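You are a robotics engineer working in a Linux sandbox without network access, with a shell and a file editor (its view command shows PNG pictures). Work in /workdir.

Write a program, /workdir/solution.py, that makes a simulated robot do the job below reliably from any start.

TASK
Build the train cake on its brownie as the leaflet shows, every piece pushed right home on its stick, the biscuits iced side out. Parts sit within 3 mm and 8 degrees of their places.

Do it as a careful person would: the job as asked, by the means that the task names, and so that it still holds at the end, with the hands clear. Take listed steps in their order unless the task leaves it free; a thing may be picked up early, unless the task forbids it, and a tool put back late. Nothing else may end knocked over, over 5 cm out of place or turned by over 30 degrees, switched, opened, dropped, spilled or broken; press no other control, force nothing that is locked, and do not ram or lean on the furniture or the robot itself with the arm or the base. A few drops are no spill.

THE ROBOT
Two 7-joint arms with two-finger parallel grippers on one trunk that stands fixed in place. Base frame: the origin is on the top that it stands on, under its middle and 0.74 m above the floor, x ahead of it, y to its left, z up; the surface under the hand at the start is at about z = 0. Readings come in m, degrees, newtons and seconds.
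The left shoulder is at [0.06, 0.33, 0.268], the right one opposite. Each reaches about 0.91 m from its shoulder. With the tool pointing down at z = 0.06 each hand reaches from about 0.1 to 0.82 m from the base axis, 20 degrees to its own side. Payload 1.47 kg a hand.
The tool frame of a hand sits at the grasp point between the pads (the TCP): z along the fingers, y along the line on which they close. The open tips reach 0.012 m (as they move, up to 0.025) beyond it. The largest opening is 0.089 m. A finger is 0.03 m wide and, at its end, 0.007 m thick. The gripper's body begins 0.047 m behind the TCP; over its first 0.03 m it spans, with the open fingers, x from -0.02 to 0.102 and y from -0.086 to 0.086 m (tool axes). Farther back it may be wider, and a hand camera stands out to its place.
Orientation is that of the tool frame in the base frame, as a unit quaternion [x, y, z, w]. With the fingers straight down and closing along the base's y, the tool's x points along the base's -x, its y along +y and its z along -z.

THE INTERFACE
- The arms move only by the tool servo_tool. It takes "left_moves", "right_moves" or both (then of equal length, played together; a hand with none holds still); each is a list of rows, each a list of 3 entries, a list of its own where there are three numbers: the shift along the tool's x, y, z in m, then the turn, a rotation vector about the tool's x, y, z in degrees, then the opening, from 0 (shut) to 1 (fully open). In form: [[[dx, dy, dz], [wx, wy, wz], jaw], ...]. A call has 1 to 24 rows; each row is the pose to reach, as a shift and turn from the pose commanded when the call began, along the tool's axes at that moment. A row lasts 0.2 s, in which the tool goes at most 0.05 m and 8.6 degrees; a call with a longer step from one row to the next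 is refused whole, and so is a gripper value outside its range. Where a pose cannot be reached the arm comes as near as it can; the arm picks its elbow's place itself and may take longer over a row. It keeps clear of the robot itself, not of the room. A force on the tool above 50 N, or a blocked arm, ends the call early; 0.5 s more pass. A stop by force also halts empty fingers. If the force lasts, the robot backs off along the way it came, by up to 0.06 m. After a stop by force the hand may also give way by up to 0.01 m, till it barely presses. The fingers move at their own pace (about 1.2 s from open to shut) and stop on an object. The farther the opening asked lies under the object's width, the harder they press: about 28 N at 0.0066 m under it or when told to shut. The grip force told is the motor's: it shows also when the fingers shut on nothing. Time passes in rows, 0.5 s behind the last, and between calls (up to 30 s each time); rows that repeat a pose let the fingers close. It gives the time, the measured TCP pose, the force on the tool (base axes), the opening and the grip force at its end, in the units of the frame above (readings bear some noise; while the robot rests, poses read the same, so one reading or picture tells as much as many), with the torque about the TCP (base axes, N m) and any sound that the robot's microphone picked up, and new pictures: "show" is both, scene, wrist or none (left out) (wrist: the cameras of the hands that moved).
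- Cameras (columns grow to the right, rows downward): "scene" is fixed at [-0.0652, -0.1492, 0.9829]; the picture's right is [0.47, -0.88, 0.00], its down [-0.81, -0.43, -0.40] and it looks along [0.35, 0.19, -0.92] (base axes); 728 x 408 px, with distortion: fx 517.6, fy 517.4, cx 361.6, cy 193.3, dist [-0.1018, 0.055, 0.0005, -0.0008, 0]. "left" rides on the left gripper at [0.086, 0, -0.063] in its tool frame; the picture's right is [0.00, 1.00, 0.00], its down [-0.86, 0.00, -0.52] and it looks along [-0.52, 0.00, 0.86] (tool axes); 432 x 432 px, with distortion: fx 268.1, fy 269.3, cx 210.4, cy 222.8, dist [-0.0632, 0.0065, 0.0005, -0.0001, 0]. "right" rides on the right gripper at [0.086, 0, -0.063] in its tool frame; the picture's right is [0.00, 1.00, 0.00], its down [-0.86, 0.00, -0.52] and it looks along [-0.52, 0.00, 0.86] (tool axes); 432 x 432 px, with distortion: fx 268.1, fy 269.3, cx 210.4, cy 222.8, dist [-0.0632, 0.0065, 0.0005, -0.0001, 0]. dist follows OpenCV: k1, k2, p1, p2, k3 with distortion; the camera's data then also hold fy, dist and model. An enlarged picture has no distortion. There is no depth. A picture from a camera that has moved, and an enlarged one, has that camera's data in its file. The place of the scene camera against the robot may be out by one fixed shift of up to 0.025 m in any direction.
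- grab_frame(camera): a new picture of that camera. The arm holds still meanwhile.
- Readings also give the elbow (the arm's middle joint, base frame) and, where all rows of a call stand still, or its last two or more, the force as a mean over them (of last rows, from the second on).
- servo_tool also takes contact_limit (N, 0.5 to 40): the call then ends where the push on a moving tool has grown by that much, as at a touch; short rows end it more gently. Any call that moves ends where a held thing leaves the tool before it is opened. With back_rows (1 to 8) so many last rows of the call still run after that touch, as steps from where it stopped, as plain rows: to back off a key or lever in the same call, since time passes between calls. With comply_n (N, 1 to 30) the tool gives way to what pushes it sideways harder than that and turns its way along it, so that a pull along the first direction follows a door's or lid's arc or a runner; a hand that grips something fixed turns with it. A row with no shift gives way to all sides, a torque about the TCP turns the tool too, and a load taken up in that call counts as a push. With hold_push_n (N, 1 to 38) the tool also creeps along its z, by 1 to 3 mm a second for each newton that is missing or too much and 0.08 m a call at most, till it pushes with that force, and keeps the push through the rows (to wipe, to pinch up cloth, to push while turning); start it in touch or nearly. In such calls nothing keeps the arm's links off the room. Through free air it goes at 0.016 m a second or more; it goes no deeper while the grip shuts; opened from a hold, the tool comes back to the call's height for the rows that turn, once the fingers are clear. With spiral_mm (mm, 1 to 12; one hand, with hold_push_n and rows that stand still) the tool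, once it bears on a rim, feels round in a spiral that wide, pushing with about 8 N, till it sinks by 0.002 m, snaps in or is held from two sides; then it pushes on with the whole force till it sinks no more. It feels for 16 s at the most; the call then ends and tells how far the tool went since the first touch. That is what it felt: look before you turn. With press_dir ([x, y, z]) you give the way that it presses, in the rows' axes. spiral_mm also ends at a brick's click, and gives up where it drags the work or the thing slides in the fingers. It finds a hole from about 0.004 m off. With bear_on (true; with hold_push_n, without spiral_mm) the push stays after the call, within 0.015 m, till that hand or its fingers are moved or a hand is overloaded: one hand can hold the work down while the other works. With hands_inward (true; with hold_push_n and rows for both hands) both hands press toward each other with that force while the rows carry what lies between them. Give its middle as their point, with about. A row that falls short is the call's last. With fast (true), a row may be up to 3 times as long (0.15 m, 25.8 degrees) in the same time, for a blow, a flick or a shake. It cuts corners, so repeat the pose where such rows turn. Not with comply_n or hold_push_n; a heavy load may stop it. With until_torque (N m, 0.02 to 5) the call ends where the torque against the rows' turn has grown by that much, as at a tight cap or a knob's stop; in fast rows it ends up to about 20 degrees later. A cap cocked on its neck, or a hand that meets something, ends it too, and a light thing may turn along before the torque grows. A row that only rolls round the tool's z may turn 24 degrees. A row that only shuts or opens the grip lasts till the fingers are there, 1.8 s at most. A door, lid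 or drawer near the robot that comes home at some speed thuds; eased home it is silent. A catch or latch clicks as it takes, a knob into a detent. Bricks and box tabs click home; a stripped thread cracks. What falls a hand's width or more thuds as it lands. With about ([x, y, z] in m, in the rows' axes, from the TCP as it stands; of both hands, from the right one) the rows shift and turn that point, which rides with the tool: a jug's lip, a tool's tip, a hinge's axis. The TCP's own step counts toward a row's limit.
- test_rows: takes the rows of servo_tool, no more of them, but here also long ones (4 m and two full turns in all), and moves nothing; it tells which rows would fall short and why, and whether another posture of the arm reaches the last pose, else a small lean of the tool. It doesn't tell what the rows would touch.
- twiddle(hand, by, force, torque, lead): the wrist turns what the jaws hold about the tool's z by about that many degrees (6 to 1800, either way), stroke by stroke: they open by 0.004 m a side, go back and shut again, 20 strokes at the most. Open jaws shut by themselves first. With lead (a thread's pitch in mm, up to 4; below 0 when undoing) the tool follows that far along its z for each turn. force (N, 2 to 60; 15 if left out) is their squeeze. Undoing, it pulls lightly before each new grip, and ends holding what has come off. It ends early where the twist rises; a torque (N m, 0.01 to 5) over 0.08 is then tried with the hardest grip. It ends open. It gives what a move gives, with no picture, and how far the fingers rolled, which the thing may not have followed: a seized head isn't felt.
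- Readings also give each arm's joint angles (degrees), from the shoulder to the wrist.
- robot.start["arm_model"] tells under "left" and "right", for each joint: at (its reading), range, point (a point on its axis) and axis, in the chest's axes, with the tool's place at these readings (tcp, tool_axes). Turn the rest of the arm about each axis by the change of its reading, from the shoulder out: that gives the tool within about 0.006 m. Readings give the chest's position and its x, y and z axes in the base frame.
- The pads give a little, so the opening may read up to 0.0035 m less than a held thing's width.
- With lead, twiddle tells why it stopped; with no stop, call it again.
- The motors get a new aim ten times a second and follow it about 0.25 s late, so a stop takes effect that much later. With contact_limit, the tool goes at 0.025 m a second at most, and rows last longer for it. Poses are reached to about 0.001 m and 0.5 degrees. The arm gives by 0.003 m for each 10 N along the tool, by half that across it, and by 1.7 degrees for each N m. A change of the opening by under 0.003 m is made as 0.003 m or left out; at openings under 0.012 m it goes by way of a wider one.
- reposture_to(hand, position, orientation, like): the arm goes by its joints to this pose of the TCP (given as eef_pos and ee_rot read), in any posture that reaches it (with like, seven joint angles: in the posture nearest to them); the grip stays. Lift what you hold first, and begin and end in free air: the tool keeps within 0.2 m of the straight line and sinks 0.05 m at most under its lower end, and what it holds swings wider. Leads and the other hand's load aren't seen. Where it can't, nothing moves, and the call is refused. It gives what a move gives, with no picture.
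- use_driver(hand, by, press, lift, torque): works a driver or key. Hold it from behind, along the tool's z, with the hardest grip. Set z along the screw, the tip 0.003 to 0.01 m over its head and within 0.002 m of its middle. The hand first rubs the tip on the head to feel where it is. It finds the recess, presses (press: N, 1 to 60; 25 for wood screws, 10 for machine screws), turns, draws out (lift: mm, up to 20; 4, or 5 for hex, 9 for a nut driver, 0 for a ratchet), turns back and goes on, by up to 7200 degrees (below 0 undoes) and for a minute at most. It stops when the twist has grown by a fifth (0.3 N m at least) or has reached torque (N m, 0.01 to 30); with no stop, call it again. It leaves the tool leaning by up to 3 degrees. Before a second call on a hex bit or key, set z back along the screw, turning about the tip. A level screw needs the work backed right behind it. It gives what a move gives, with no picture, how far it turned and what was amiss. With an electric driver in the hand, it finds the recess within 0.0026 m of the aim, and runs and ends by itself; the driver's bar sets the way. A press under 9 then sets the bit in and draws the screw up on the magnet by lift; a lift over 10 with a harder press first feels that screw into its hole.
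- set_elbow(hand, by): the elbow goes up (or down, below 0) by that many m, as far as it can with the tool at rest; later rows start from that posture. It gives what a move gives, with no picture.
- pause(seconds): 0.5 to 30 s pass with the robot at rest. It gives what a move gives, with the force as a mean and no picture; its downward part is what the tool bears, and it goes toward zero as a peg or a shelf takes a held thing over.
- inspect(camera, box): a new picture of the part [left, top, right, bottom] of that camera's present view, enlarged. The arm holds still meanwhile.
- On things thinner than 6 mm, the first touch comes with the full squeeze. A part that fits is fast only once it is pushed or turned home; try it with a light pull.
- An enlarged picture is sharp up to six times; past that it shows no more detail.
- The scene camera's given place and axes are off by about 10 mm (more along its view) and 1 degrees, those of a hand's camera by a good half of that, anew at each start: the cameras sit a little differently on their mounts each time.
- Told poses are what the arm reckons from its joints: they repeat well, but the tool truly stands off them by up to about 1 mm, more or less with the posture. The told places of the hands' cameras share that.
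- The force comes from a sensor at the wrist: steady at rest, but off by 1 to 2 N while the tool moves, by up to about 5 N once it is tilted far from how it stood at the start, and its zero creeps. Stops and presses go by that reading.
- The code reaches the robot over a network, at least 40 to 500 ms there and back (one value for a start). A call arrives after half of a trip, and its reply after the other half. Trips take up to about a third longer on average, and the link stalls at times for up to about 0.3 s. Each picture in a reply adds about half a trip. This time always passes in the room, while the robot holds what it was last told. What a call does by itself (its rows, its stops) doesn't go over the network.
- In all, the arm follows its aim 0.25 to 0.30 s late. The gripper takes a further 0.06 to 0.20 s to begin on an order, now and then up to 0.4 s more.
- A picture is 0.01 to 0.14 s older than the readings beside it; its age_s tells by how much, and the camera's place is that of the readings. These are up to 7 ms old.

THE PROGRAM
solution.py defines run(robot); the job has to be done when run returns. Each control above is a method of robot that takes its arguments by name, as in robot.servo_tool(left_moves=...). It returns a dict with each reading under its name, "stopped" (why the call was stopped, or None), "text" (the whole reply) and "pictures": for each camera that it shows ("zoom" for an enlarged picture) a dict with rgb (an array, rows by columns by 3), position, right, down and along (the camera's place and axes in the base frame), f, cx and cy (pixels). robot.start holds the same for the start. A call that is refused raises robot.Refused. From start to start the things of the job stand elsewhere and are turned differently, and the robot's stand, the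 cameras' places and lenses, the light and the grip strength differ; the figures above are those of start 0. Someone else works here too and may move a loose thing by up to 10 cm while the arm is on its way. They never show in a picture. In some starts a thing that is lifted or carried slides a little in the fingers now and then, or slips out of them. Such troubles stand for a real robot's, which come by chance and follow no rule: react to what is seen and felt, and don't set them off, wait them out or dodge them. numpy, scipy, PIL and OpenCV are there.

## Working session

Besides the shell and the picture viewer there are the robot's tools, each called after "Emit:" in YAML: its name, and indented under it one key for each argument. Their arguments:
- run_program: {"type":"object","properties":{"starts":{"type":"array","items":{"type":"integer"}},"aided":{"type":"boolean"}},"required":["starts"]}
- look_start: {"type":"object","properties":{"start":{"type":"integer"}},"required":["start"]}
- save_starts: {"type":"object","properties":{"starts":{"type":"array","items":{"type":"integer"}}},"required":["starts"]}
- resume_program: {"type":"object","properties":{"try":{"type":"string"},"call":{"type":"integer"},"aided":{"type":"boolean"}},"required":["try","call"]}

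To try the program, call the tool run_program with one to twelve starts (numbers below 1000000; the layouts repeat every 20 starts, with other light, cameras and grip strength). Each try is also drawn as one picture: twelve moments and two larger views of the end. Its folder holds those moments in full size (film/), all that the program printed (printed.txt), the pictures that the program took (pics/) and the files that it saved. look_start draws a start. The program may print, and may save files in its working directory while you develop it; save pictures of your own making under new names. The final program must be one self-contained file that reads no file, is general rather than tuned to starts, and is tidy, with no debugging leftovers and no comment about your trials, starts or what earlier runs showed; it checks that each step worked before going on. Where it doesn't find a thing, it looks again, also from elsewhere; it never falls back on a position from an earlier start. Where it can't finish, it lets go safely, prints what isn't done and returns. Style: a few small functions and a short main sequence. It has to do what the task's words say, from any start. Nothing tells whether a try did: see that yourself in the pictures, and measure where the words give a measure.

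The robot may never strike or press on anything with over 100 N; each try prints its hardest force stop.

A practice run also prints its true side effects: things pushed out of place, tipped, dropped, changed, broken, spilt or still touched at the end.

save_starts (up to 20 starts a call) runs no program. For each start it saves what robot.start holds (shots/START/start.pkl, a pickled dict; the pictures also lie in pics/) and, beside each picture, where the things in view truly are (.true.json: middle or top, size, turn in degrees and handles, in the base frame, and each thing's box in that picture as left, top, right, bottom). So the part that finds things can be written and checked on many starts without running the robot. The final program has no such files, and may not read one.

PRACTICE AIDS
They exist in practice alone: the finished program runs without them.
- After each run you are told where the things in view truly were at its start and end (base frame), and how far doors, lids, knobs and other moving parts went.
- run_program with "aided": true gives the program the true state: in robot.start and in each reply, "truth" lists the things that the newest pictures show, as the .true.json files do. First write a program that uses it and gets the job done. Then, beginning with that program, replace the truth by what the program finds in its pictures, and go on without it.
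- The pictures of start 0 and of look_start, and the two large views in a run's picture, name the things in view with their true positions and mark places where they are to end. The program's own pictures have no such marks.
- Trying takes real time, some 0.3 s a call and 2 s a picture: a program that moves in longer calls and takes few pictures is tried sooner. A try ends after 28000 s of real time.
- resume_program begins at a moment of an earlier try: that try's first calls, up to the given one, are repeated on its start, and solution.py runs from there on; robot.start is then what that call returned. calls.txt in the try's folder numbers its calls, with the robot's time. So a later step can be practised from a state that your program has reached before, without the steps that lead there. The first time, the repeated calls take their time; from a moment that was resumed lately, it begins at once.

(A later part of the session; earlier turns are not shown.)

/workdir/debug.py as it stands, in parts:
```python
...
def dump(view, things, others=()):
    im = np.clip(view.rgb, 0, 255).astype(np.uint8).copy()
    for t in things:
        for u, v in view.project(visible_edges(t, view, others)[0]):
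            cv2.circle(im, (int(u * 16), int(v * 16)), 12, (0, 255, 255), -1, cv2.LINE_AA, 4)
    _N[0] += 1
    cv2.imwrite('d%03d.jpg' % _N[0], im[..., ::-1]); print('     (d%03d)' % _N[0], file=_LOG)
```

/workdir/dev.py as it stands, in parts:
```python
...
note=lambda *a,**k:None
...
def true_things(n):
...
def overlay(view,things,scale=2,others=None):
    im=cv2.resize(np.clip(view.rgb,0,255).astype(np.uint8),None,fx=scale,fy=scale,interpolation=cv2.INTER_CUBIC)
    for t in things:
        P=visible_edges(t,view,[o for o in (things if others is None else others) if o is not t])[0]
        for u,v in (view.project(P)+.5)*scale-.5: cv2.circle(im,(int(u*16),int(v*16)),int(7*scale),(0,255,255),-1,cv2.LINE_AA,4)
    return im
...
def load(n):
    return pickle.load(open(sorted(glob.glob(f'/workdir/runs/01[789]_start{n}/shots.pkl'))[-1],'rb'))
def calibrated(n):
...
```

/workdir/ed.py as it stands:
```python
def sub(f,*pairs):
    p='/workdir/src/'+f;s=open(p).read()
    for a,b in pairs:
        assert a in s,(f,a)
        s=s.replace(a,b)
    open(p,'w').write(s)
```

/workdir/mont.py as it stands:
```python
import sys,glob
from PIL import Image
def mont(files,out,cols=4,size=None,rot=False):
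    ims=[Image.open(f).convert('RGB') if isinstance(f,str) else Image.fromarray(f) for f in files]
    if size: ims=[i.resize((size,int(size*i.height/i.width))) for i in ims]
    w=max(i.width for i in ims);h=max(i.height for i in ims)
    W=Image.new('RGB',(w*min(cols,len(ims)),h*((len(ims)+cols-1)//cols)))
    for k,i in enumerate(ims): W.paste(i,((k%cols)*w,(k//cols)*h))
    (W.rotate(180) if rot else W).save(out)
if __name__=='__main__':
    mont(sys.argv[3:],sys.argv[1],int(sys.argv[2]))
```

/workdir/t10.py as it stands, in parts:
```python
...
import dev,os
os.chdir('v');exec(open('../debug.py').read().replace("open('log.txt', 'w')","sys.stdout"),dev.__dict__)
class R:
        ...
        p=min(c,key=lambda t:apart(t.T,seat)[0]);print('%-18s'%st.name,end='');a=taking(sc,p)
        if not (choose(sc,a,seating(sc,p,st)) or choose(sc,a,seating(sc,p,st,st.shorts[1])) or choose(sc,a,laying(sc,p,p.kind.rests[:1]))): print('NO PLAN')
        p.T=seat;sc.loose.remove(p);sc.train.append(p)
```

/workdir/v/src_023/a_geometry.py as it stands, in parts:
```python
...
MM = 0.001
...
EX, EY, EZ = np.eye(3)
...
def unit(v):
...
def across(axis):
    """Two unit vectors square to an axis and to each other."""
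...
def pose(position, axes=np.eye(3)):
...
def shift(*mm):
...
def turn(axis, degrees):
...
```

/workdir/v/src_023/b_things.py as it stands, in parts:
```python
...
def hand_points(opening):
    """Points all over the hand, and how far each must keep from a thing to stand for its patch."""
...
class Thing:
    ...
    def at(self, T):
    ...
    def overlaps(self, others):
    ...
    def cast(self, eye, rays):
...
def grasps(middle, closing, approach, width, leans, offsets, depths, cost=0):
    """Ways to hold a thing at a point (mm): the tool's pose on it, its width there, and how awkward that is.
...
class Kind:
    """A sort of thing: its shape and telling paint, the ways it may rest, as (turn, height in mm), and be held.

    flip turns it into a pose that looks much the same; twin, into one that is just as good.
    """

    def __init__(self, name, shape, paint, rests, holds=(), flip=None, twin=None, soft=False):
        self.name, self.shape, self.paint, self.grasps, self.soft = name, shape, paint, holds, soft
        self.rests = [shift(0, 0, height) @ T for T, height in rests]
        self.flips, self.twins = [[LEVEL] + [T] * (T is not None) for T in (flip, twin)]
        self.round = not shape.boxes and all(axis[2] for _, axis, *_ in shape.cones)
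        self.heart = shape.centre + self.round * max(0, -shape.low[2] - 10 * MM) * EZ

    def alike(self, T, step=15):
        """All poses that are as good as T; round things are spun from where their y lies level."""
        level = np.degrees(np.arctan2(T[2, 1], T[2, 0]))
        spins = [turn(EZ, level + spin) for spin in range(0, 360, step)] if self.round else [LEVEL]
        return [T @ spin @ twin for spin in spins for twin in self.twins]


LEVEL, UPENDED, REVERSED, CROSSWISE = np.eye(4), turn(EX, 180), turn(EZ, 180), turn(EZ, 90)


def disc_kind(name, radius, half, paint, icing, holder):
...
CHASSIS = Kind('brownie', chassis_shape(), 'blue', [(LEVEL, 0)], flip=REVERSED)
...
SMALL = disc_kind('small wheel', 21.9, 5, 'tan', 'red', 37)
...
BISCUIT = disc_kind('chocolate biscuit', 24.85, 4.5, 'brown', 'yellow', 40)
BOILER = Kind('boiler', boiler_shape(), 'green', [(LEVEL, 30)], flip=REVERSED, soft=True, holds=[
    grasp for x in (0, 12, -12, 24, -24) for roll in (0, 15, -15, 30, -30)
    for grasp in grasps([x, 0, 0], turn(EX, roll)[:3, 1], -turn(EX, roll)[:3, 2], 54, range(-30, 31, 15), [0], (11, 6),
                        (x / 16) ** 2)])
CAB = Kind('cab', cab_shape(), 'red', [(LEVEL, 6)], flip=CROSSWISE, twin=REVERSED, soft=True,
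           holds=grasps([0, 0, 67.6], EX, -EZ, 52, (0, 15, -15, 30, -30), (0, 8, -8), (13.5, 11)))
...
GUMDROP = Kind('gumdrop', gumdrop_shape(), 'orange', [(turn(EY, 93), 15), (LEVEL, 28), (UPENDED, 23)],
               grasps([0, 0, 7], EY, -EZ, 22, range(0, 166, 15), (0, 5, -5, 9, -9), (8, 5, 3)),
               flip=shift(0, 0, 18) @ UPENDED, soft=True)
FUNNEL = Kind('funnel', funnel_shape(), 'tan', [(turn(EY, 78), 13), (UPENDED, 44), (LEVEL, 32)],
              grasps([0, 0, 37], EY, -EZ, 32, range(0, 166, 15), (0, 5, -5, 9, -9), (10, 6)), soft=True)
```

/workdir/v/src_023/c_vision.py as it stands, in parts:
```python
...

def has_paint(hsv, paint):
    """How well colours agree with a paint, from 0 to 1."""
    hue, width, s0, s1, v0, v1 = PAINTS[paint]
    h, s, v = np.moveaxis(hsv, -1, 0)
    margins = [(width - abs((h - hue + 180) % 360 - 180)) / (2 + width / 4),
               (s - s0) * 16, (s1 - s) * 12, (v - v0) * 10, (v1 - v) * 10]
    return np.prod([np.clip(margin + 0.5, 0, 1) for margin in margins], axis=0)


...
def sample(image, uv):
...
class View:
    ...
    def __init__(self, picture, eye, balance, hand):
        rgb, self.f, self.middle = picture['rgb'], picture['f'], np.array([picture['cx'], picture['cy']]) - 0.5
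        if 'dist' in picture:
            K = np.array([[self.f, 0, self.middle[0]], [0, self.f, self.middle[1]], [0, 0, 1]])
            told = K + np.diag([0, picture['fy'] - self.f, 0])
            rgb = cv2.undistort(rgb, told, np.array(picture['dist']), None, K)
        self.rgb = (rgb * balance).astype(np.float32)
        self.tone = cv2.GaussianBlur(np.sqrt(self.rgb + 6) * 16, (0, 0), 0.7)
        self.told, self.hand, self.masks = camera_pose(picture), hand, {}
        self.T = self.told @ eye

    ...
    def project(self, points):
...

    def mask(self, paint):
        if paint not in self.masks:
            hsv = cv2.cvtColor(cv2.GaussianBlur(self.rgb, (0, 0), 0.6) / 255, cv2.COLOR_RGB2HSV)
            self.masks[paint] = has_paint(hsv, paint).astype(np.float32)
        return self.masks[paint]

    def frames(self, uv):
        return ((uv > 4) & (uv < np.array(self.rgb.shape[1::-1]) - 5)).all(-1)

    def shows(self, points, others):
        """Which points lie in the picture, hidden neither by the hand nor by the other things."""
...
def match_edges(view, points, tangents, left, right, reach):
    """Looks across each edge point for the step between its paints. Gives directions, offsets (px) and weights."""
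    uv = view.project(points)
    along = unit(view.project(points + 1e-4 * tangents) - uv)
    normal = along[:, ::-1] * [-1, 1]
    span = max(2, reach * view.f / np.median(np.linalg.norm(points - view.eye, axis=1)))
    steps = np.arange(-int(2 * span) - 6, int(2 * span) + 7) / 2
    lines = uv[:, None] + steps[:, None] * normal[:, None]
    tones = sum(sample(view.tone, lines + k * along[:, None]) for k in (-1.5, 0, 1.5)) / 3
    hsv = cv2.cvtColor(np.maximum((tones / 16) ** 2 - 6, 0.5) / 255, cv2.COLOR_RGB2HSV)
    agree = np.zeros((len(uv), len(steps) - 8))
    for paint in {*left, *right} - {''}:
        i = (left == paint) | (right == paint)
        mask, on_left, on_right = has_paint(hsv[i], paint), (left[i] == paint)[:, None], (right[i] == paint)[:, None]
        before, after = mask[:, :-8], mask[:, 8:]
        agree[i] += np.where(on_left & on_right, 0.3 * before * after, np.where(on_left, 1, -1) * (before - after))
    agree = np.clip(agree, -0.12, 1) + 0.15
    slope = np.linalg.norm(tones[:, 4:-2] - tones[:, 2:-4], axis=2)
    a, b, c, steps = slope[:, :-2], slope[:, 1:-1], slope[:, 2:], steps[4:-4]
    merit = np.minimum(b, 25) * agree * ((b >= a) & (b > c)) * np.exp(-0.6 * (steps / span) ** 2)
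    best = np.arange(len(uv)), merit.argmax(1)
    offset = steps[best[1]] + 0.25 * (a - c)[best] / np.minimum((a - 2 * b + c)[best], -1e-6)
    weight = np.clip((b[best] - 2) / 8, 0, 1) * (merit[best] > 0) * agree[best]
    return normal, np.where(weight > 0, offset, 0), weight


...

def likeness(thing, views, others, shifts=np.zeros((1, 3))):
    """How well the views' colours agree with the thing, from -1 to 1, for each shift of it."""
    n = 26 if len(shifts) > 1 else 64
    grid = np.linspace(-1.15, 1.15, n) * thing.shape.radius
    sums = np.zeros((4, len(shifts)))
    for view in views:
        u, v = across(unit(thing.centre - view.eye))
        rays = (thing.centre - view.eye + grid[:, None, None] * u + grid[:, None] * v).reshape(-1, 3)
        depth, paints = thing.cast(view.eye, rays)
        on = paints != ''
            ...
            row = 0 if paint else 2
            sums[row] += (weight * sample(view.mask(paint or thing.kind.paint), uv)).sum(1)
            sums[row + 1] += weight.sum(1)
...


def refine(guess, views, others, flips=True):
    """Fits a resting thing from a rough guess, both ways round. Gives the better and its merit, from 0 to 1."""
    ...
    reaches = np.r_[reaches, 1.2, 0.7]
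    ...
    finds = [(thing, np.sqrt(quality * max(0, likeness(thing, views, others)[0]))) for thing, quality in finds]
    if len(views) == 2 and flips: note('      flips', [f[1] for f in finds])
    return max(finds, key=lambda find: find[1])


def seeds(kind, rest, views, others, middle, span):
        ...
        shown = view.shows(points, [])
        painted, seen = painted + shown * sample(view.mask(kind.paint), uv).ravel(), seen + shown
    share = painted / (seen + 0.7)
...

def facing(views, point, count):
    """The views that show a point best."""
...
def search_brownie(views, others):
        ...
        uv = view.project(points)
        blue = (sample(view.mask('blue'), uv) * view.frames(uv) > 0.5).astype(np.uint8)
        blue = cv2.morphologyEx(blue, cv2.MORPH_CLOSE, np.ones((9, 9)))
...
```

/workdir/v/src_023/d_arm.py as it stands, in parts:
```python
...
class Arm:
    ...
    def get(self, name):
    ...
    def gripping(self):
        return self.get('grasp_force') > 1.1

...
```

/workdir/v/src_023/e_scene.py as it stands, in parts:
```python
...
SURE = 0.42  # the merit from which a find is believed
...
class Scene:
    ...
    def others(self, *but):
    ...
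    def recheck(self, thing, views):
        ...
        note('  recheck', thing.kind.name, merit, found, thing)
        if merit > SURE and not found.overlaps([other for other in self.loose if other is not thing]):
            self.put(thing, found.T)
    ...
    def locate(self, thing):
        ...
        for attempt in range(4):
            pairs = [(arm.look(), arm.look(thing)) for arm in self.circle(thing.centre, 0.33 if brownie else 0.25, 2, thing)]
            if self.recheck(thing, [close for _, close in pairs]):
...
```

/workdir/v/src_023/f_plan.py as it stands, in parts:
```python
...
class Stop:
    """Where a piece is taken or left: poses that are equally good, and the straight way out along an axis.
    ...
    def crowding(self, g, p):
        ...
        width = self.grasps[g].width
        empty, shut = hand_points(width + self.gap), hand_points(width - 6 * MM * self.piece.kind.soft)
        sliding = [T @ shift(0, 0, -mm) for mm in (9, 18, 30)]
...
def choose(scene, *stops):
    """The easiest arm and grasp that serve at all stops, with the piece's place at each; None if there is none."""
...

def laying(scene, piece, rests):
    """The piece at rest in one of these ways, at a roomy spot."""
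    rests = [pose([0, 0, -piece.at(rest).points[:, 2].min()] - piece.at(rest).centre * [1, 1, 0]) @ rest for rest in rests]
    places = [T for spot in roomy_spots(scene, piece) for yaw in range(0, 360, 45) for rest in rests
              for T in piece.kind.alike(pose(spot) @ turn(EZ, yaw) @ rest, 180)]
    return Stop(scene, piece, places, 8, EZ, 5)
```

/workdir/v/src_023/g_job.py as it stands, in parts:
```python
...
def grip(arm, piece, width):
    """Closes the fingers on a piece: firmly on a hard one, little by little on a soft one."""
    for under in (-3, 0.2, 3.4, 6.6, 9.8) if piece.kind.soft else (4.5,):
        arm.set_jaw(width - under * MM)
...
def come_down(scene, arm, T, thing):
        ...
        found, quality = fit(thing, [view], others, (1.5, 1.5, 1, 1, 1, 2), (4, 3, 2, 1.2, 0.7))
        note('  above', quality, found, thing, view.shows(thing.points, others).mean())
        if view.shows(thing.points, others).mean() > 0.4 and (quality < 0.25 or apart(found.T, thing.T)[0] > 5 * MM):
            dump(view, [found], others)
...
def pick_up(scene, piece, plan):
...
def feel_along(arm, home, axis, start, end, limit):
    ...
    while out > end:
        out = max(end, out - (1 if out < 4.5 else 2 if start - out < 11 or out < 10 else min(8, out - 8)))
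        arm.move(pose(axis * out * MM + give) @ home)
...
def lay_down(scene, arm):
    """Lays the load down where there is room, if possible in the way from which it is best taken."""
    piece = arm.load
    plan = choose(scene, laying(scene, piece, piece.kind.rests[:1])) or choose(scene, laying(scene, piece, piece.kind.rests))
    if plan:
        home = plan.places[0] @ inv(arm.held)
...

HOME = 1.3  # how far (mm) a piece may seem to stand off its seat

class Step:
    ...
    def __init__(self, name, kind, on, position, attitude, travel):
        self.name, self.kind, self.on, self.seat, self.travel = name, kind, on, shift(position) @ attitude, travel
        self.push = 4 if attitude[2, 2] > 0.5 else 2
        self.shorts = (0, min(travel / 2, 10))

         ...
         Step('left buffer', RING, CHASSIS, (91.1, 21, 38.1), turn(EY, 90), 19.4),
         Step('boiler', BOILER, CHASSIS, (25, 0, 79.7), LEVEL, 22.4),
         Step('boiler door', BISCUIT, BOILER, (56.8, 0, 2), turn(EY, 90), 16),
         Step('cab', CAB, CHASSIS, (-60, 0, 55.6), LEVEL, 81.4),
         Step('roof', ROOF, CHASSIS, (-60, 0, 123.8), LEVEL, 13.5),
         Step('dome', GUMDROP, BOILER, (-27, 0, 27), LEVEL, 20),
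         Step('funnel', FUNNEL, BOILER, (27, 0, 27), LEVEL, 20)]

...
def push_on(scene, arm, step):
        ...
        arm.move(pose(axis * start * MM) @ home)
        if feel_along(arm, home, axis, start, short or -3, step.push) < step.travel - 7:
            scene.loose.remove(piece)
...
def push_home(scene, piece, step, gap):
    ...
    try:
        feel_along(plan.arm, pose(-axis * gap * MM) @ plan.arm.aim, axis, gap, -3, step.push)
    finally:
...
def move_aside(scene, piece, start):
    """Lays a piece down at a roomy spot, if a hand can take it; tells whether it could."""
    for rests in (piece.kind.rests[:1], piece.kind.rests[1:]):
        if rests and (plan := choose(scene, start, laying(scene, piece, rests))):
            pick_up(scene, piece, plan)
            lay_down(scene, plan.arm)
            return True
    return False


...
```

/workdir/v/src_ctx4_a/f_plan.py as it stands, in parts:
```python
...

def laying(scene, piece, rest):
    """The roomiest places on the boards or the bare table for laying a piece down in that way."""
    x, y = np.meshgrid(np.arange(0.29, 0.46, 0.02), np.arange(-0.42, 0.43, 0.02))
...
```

```bash
cd /workdir && export OMP_NUM_THREADS=1 OPENBLAS_NUM_THREADS=1; python - <<'E'
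from ed import sub
sub('b_things.py',
 ("flip=None, twin=None, soft=False):","flip=None, twin=None, squeezes=(4.5,)):"),
 ("        self.name, self.shape, self.paint, self.grasps, self.soft = name, shape, paint, holds, soft\n",
  "        self.name, self.shape, self.paint, self.grasps = name, shape, paint, holds\n        self.squeezes, self.soft = squeezes, len(squeezes) > 1\n"),
 ("    flip turns it into a pose that looks much the same; twin, into one that is just as good.\n",
  "    flip turns it into a pose that looks much the same; twin, into one that is just as good. The fingers shut on it\n    in steps, by the squeezes (mm), till they hold it.\n"),
 ("flip=REVERSED, soft=True, holds","flip=REVERSED, squeezes=SPONGY, holds"),
 ("twin=REVERSED, soft=True,","twin=REVERSED, squeezes=SPONGY,"),
 ("flip=shift(0, 0, 18) @ UPENDED, soft=True)","flip=shift(0, 0, 18) @ UPENDED, squeezes=SPRINGY)"),
 ("grasps([0, 0, 37], EY, -EZ, 32, range(0, 166, 15), (0, 5, -5, 9, -9), (10, 6)), soft=True)",
  "grasps([0, 0, 37], EY, -EZ, 32, range(0, 121, 15), (0, 5, -5, 9, -9), (10, 6))\n              + grasps([0, 0, 9], EY, -EZ, 18, range(60, 151, 15), (0, 5, -5, 9, -9), (7, 4), 3), squeezes=SPRINGY)"),
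 ("range(0, 166, 15), (0, 5, -5, 9, -9), (8, 5, 3))","range(0, 151, 15), (0, 5, -5, 9, -9), (8, 5, 3))"),
 ("turn(EZ, 180), turn(EZ, 90)\n","turn(EZ, 180), turn(EZ, 90)\nSPONGY, SPRINGY = (3.4, 6.6, 9.8), (-0.6, 2.6, 5.8)\n"))
sub('c_vision.py',
 ("        self.rgb = (rgb * balance).astype(np.float32)\n        self.tone = cv2.GaussianBlur(np.sqrt(self.rgb + 6) * 16, (0, 0), 0.7)\n",
  "        self.tone = cv2.GaussianBlur(np.sqrt(rgb * balance + 6, dtype=np.float32) * 16, (0, 0), 0.7)\n"),
 ('''    def mask(self, paint):
        if paint not in self.masks:
            hsv = cv2.cvtColor(cv2.GaussianBlur(self.rgb, (0, 0), 0.6) / 255, cv2.COLOR_RGB2HSV)
            self.masks[paint] = has_paint(hsv, paint).astype(np.float32)
        return self.masks[paint]
''','''    def painted(self, paint, uv):
        """How well the picture agrees with a paint at these pixels, from 0 to 1."""
        if paint not in self.masks:
            self.masks[paint] = (255 * has_paint(hues(self.tone), paint)).astype(np.uint8)
        return sample(self.masks[paint], uv) / 255
'''),
 ("self.rgb.shape[1::-1]","self.tone.shape[1::-1]"),
 ("    hsv = cv2.cvtColor(np.maximum((tones / 16) ** 2 - 6, 0.5) / 255, cv2.COLOR_RGB2HSV)\n    agree = np.zeros","    hsv, agree = hues(tones), np.zeros"),
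 ("def has_paint(hsv, paint):",'''def hues(tones):
    return cv2.cvtColor(np.maximum((tones / 16) ** 2 - 6, 0.5) / 255, cv2.COLOR_RGB2HSV)


def has_paint(hsv, paint):'''),
 ("sample(view.mask(paint or thing.kind.paint), uv)","view.painted(paint or thing.kind.paint, uv)"),
 ("sample(view.mask(kind.paint), uv)","view.painted(kind.paint, uv)"),("sample(view.mask('blue'), uv)","view.painted('blue', uv)"),
 ('''    grid = np.linspace(-1.15, 1.15, n) * thing.shape.radius
    sums''','''    sums'''),
 ('''        u, v = across(unit(thing.centre - view.eye))
        rays = (thing.centre - view.eye + grid[:, None, None] * u + grid[:, None] * v).reshape(-1, 3)
''','''        rays = fan(view, thing, n)
'''),
 ("def likeness(",'''def fan(view, thing, n):
    """A square of n by n rays from the camera that covers a thing."""
    grid, (u, v) = np.linspace(-1.15, 1.15, n) * thing.shape.radius, across(unit(thing.centre - view.eye))
    return (thing.centre - view.eye + grid[:, None, None] * u + grid[:, None] * v).reshape(-1, 3)


def right_way_round(thing, views, others):
    """How much better the colours suit a thing than the same thing flipped, where the two differ; from -1 to 1."""
    rival, votes = thing.at(thing.T @ thing.kind.flips[-1]), [0] * 8
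    for view in views:
        rays = fan(view, thing, 120)
        (depth, paints), (_, rivals) = thing.cast(view.eye, rays), rival.cast(view.eye, rays)
        differ = np.flatnonzero((paints != rivals) & (paints != '') & (rivals != ''))
        points = view.eye + rays[differ] * depth[differ, None]
        shown = view.shows(points, others)
        for pair in set(zip(paints[differ][shown], rivals[differ][shown])):
            uv = view.project(points[shown & (paints[differ] == pair[0]) & (rivals[differ] == pair[1])])
            votes.extend(view.painted(pair[0], uv) - view.painted(pair[1], uv))
    return np.mean(votes)


def likeness('''),
 ('''    if len(views) == 2 and flips: note('      flips', [f[1] for f in finds])
    return max(finds, key=lambda find: find[1])
''','''    finds.sort(key=lambda find: -find[1])
    if len(views) < 5 and flips and finds[0][1] > .3: note('      flips', *[f[1] for f in finds], right_way_round(finds[0][0], views, others))
    close = len(finds) > 1 and finds[1][1] > 0.8 * finds[0][1]
    return finds[1 if close and right_way_round(finds[0][0], views, others) < 0 else 0]
'''))
sub('d_arm.py',("self.get('grasp_force') > 1.1","self.get('grasp_force') > 0.6"))
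sub('e_scene.py',
 ("        if merit > SURE and not found.overlaps([other for other in self.loose if other is not thing]):",
  "        if merit > SURE and not found.overlaps([other for other in self.loose if other is not thing]) and (\n                thing.kind is not BOILER or right_way_round(found, views, self.others(thing)) > 0.15):"),
 ("0.33 if brownie else 0.25, 2, thing)]","0.33 if brownie else 0.25, 2 + attempt // 2, thing)]"))
sub('f_plan.py',
 ("hand_points(width - 6 * MM * self.piece.kind.soft)","hand_points(width - 2 * MM * self.piece.kind.soft)"),
 ("for yaw in range(0, 360, 45) for rest in rests","for yaw in (60, 90, 120, -60, -90, -120) for rest in rests"),
 ('at a roomy spot."""','at a roomy spot, turned so that a hand can come at it from either end."""'))
sub('g_job.py',
 ("for under in (-3, 0.2, 3.4, 6.6, 9.8) if piece.kind.soft else (4.5,):","for under in piece.kind.squeezes:"),
 ("(1 if out < 4.5 else 2 if start - out < 11 or out < 10 else min(8, out - 8))","(1.5 if out < 3.5 else min(out - 3, 3 if start - out < 11 else 20))"),
 ("        self.push = 4 if attitude[2, 2] > 0.5 else 2\n",""),("short or -3, step.push)","short or -3, 2.3)"),("gap, -3, step.push)","gap, -3, 3.2)"),
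 ("HOME = 1.3","HOME = 1.5"),("(25, 0, 79.7)","(25, 0, 80.2)"),("(-60, 0, 55.6), LEVEL","(-60, 0, 56), LEVEL"),("123.8","124.3"),("(-27, 0, 27)","(-27, 0, 26.3)"),("(27, 0, 27)","(27, 0, 26.3)"),
 ("        if view.shows(thing.points, others).mean() > 0.4 and (","        shown = view.shows(thing.points, others)\n        if (shown.mean() > 0.4 or shown.sum() > 300) and ("),
 ("view.shows(thing.points, others).mean())","view.shows(thing.points, others).sum(), len(thing.points))"))
for f in ('debug.py','dev.py'):
    s=open(f).read().replace("np.clip(view.rgb, 0, 255)","np.clip((view.tone / 16) ** 2 - 6, 0, 255)").replace("np.clip(view.rgb,0,255)","np.clip((view.tone/16)**2-6,0,255)");open(f,'w').write(s)
E
cat >> debug.py <<'E'
cv2.setNumThreads(1)
try:
    import threadpoolctl; threadpoolctl.threadpool_limits(1)
except Exception as _e:
    import os as _os; print('threads', _os.environ.get('OMP_NUM_THREADS'), _os.environ.get('OPENBLAS_NUM_THREADS'), file=_LOG)
E
cat > t12.py <<'E'
from dev import *
for n in map(int,sys.argv[1:]):
    V=calibrated(n);V=V['left']+V['right'];TT=true_things(n);out=[]
    for t in TT:
        if t.kind in (BOILER,BISCUIT,SMALL,CAB,GUMDROP,CHASSIS):
            o=[x for x in TT if x is not t];vs=facing(V,t.centre,8)
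            f,m=refine(t,vs,o,flips=False)
            out.append('%s %.2f/%.2f'%(t.kind.name[:5],m,right_way_round(f,vs,o)))
    print(n,*sorted(out))
E
ls runs | grep -E "01[789]"|tr '\n' ' '; sed -i 's#runs/01\[789\]_start#runs/01[678]_start#' dev.py; python t12.py 20 21 22 23 24 25 26 27 28 29 2>&1 | tail -12; python t10.py 7 5 2>&1 | grep -A4 -E "^(dome|funnel)" | cut -c1-200
```

```text
017_start0 017_start3 017_start6 018_start20 018_start21 018_start22 018_start23 018_start24 018_start25 018_start26 018_start27 018_start28 018_start29 019_start0 20 boile 0.59/-0.24 brown 0.72/0.62 cab 0.67/0.30 choco 0.70/0.92 gumdr 0.62/0.93 small 0.61/0.99 small 0.62/0.99
21 boile 0.72/0.15 brown 0.73/0.65 cab 0.56/0.32 choco 0.59/0.85 gumdr 0.64/0.91 small 0.55/0.84 small 0.58/0.91
22 boile 0.72/0.55 brown 0.74/0.61 cab 0.66/0.36 choco 0.59/0.86 gumdr 0.62/0.91 small 0.55/0.93 small 0.58/0.93
23 boile 0.73/0.49 brown 0.75/0.63 cab 0.68/0.34 choco 0.60/0.89 gumdr 0.61/0.95 small 0.59/0.93 small 0.60/0.95
24 boile 0.66/0.04 brown 0.75/0.67 cab 0.66/0.31 choco 0.59/0.89 gumdr 0.64/0.84 small 0.52/0.85 small 0.60/0.95
25 boile 0.64/0.29 brown 0.71/0.65 cab 0.56/0.38 choco 0.50/0.91 gumdr 0.40/-0.41 small 0.53/0.92 small 0.53/0.93
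26 boile 0.72/0.43 brown 0.75/0.60 cab 0.67/0.35 choco 0.61/0.82 gumdr 0.66/0.78 small 0.57/0.98 small 0.61/0.99
27 boile 0.61/0.16 brown 0.68/0.59 cab 0.57/0.32 choco 0.61/0.93 gumdr 0.56/0.88 small 0.55/0.88 small 0.57/0.99
28 boile 0.75/0.54 brown 0.71/0.60 cab 0.65/0.32 choco 0.62/0.90 gumdr 0.59/0.94 small 0.58/0.98 small 0.59/0.99
29 boile 0.58/0.53 brown 0.69/0.63 cab 0.63/0.32 choco 0.57/0.86 gumdr 0.59/0.86 small 0.54/0.99 small 0.56/0.90
dome                26 plan right 2.11 grasp 0.70 strain [0.2 0.4] crowd [0.0 0.8] checks 618 <[424.0 -225.0 54.9] az 54 lean 0 to -180> <[320.0 64.0 133.4] az -1 lean 0 to -180>
funnel              26 no plan 2 0
  26 no plan 2 0
  28 no plan 2 1180
NO PLAN
LAYOUT 5
--
dome                54 no plan 2 2050
  61 no plan 2 1774
  62 plan right 1.61 grasp 0.76 strain [0.4 0.1] crowd [0.2 0.2] checks 179 <[509.8 -356.8 30.7] az 24 lean 3 to 24> <[366.8 -236.9 39.0] az 60 lean 3 to 60>
funnel              64 plan left 7.17 grasp 0.06 strain [2.4 3.3] crowd [1.4 0.0] checks 166 <[378.7 125.7 38.8] az -24 lean 34 to -24> <[259.5 6.7 150.1] az -46 lean 45 to 134>
```

```bash
cd /workdir && export OMP_NUM_THREADS=1 OPENBLAS_NUM_THREADS=1; sed -i 's/^stops=.*/stops=[taking(sc,p),laying(sc,p,K.rests[:1])]/' t11.py; python t11.py 7 FUNNEL | head -40; n=$(awk '$2>686 && $2<712 && $4=="inspect"{printf "%03d ",$1}' runs/023_start0/calls.txt); echo $n; python mont.py v/m.jpg 3 $(for i in $n; do ls runs/023_start0/pics/${i}_*.png; done | tail -3)
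```

```text
piece [469. 454.  40.] [ 180.    0. -105.]
-0.006500000000000006
270 lean 120 [ 7.79  0.   13.47] cost 3.0 [5.82  inf]
271 lean 120 [ 7.79  0.   16.47] cost 3.7 [5.82  inf]
272 lean 120 [ 2.79  0.   13.47] cost 3.1 [5.82  inf]
273 lean 120 [ 2.79  0.   16.47] cost 3.8 [5.82  inf]
274 lean 120 [12.79  0.   13.47] cost 3.1 [5.9 inf]
275 lean 120 [12.79  0.   16.47] cost 3.8 [5.84  inf]
276 lean 120 [-1.21  0.   13.47] cost 3.7 [5.82  inf]
277 lean 120 [-1.21  0.   16.47] cost 4.4 [5.82  inf]
279 lean 120 [16.79  0.   16.47] cost 4.4 [5.93  inf]
288 lean 135 [ 2.64  0.   11.6 ] cost 3.7 [5.84  inf]
289 lean 135 [ 2.64  0.   14.6 ] cost 4.4 [4.1 inf]
290 lean 135 [ 6.36  0.   11.6 ] cost 3.0 [3.3 inf]
291 lean 135 [ 6.36  0.   14.6 ] cost 3.7 [3.3 inf]
292 lean 135 [ 1.36  0.   11.6 ] cost 3.1 [3.3 inf]
293 lean 135 [ 1.36  0.   14.6 ] cost 3.8 [3.3 inf]
294 lean 135 [11.36  0.   11.6 ] cost 3.1 [3.3 inf]
295 lean 135 [11.36  0.   14.6 ] cost 3.8 [3.3 inf]
296 lean 135 [-2.64  0.   11.6 ] cost 3.7 [3.31  inf]
297 lean 135 [-2.64  0.   14.6 ] cost 4.4 [3.3 inf]
298 lean 135 [15.36  0.   11.6 ] cost 3.7 [3.3 inf]
299 lean 135 [15.36  0.   14.6 ] cost 4.4 [3.3 inf]
300 lean 150 [-4.5   0.   10.17] cost 3.0 [1.79  inf]
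301 lean 150 [-4.5   0.   13.17] cost 3.7 [1.79  inf]
302 lean 150 [-9.5   0.   10.17] cost 3.1 [1.79  inf]
303 lean 150 [-9.5   0.   13.17] cost 3.8 [1.78  inf]
304 lean 150 [ 0.5   0.   10.17] cost 3.1 [1.79  inf]
305 lean 150 [ 0.5   0.   13.17] cost 3.8 [1.79  inf]
306 lean 150 [-13.5    0.    10.17] cost 3.7 [1.78  inf]
307 lean 150 [-13.5    0.    13.17] cost 4.4 [1.78  inf]
308 lean 150 [ 4.5   0.   10.17] cost 3.7 [1.8 inf]
309 lean 150 [ 4.5   0.   13.17] cost 4.4 [1.79  inf]
310 lean 150 [ 4.5   0.   10.17] cost 3.0 [1.51  inf]
311 lean 150 [ 4.5   0.   13.17] cost 3.7 [1.51  inf]
312 lean 150 [-0.5   0.   10.17] cost 3.1 [1.52  inf]
313 lean 150 [-0.5   0.   13.17] cost 3.8 [1.52  inf]
314 lean 150 [ 9.5   0.   10.17] cost 3.1 [1.51  inf]
315 lean 150 [ 9.5   0.   13.17] cost 3.8 [1.51  inf]
316 lean 150 [-4.5   0.   10.17] cost 3.7 [1.52  inf]
352 353 360ls: cannot access 'runs/023_start0/pics/353_*.png': No such file or directory
```

View /workdir/v/m.jpg

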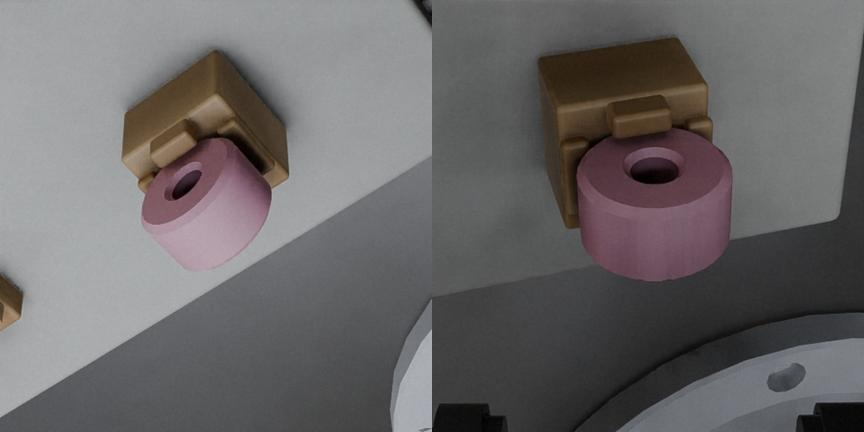

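```bash
cd /workdir && export OMP_NUM_THREADS=1 OPENBLAS_NUM_THREADS=1; python - <<'E'
from ed import sub
sub('b_things.py',("[(turn(EY, 78), 13), (UPENDED, 44), (LEVEL, 32)]","[(turn(EY, 78), 13), (turn(EY, 105), 28), (UPENDED, 44), (LEVEL, 32)]"),
 ("grasps([0, 0, 9], EY, -EZ, 18,","grasps([0, 0, 6], EY, -EZ, 18,"))
sub('f_plan.py',
 ('''def laying(scene, piece, rests):
    """The piece at rest in one of these ways, at a roomy spot,''','''def laying(scene, piece, rest):
    """The piece at rest in that way at a roomy spot,'''),
 ("    rests = [pose([0, 0, -piece.at(rest).points[:, 2].min()] - piece.at(rest).centre * [1, 1, 0]) @ rest for rest in rests]\n",
  "    rest = pose([0, 0, -piece.at(rest).points[:, 2].min()] - piece.at(rest).centre * [1, 1, 0]) @ rest\n"),
 (" -120) for rest in rests\n"," -120)\n"),
 ('''    return Stop(scene, piece, places, 8, EZ, 5)
''','''    return Stop(scene, piece, places, 8, EZ, 5)


def choose_laying(scene, piece, *before):
    """A plan that ends with the piece laid down, in the first of its ways of resting that the hand can bring about."""
    return next(filter(None, (choose(scene, *before, laying(scene, piece, rest)) for rest in piece.kind.rests)), None)
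'''))
sub('g_job.py',
 ('''    piece = arm.load
    plan = choose(scene, laying(scene, piece, piece.kind.rests[:1])) or choose(scene, laying(scene, piece, piece.kind.rests))
    if plan:''','''    piece = arm.load
    if plan := choose_laying(scene, piece):'''),
 ('''    for rests in (piece.kind.rests[:1], piece.kind.rests[1:]):
        if rests and (plan := choose(scene, start, laying(scene, piece, rests))):
            pick_up(scene, piece, plan)
            lay_down(scene, plan.arm)
            return True
    return False
''','''    if plan := choose_laying(scene, piece, start):
        pick_up(scene, piece, plan)
        lay_down(scene, plan.arm)
    return plan is not None
'''))
E
sed -i 's/choose(sc,a,laying(sc,p,p.kind.rests\[:1\]))/choose_laying(sc,p,a)/' t10.py; python t10.py 7 2>&1 | grep -A5 -E "^(funnel)" | cut -c1-200; ./build.sh
```

```text
funnel              25 no plan 2 0
  25 no plan 2 0
  27 no plan 2 1197
  28 plan left 7.85 grasp 3.00 strain [3.3 1.5] crowd [0.0 0.0] checks 254 <[460.0 445.0 46.7] az 45 lean 45 to -135> <[340.0 312.9 48.0] az 90 lean 30 to 90>
```

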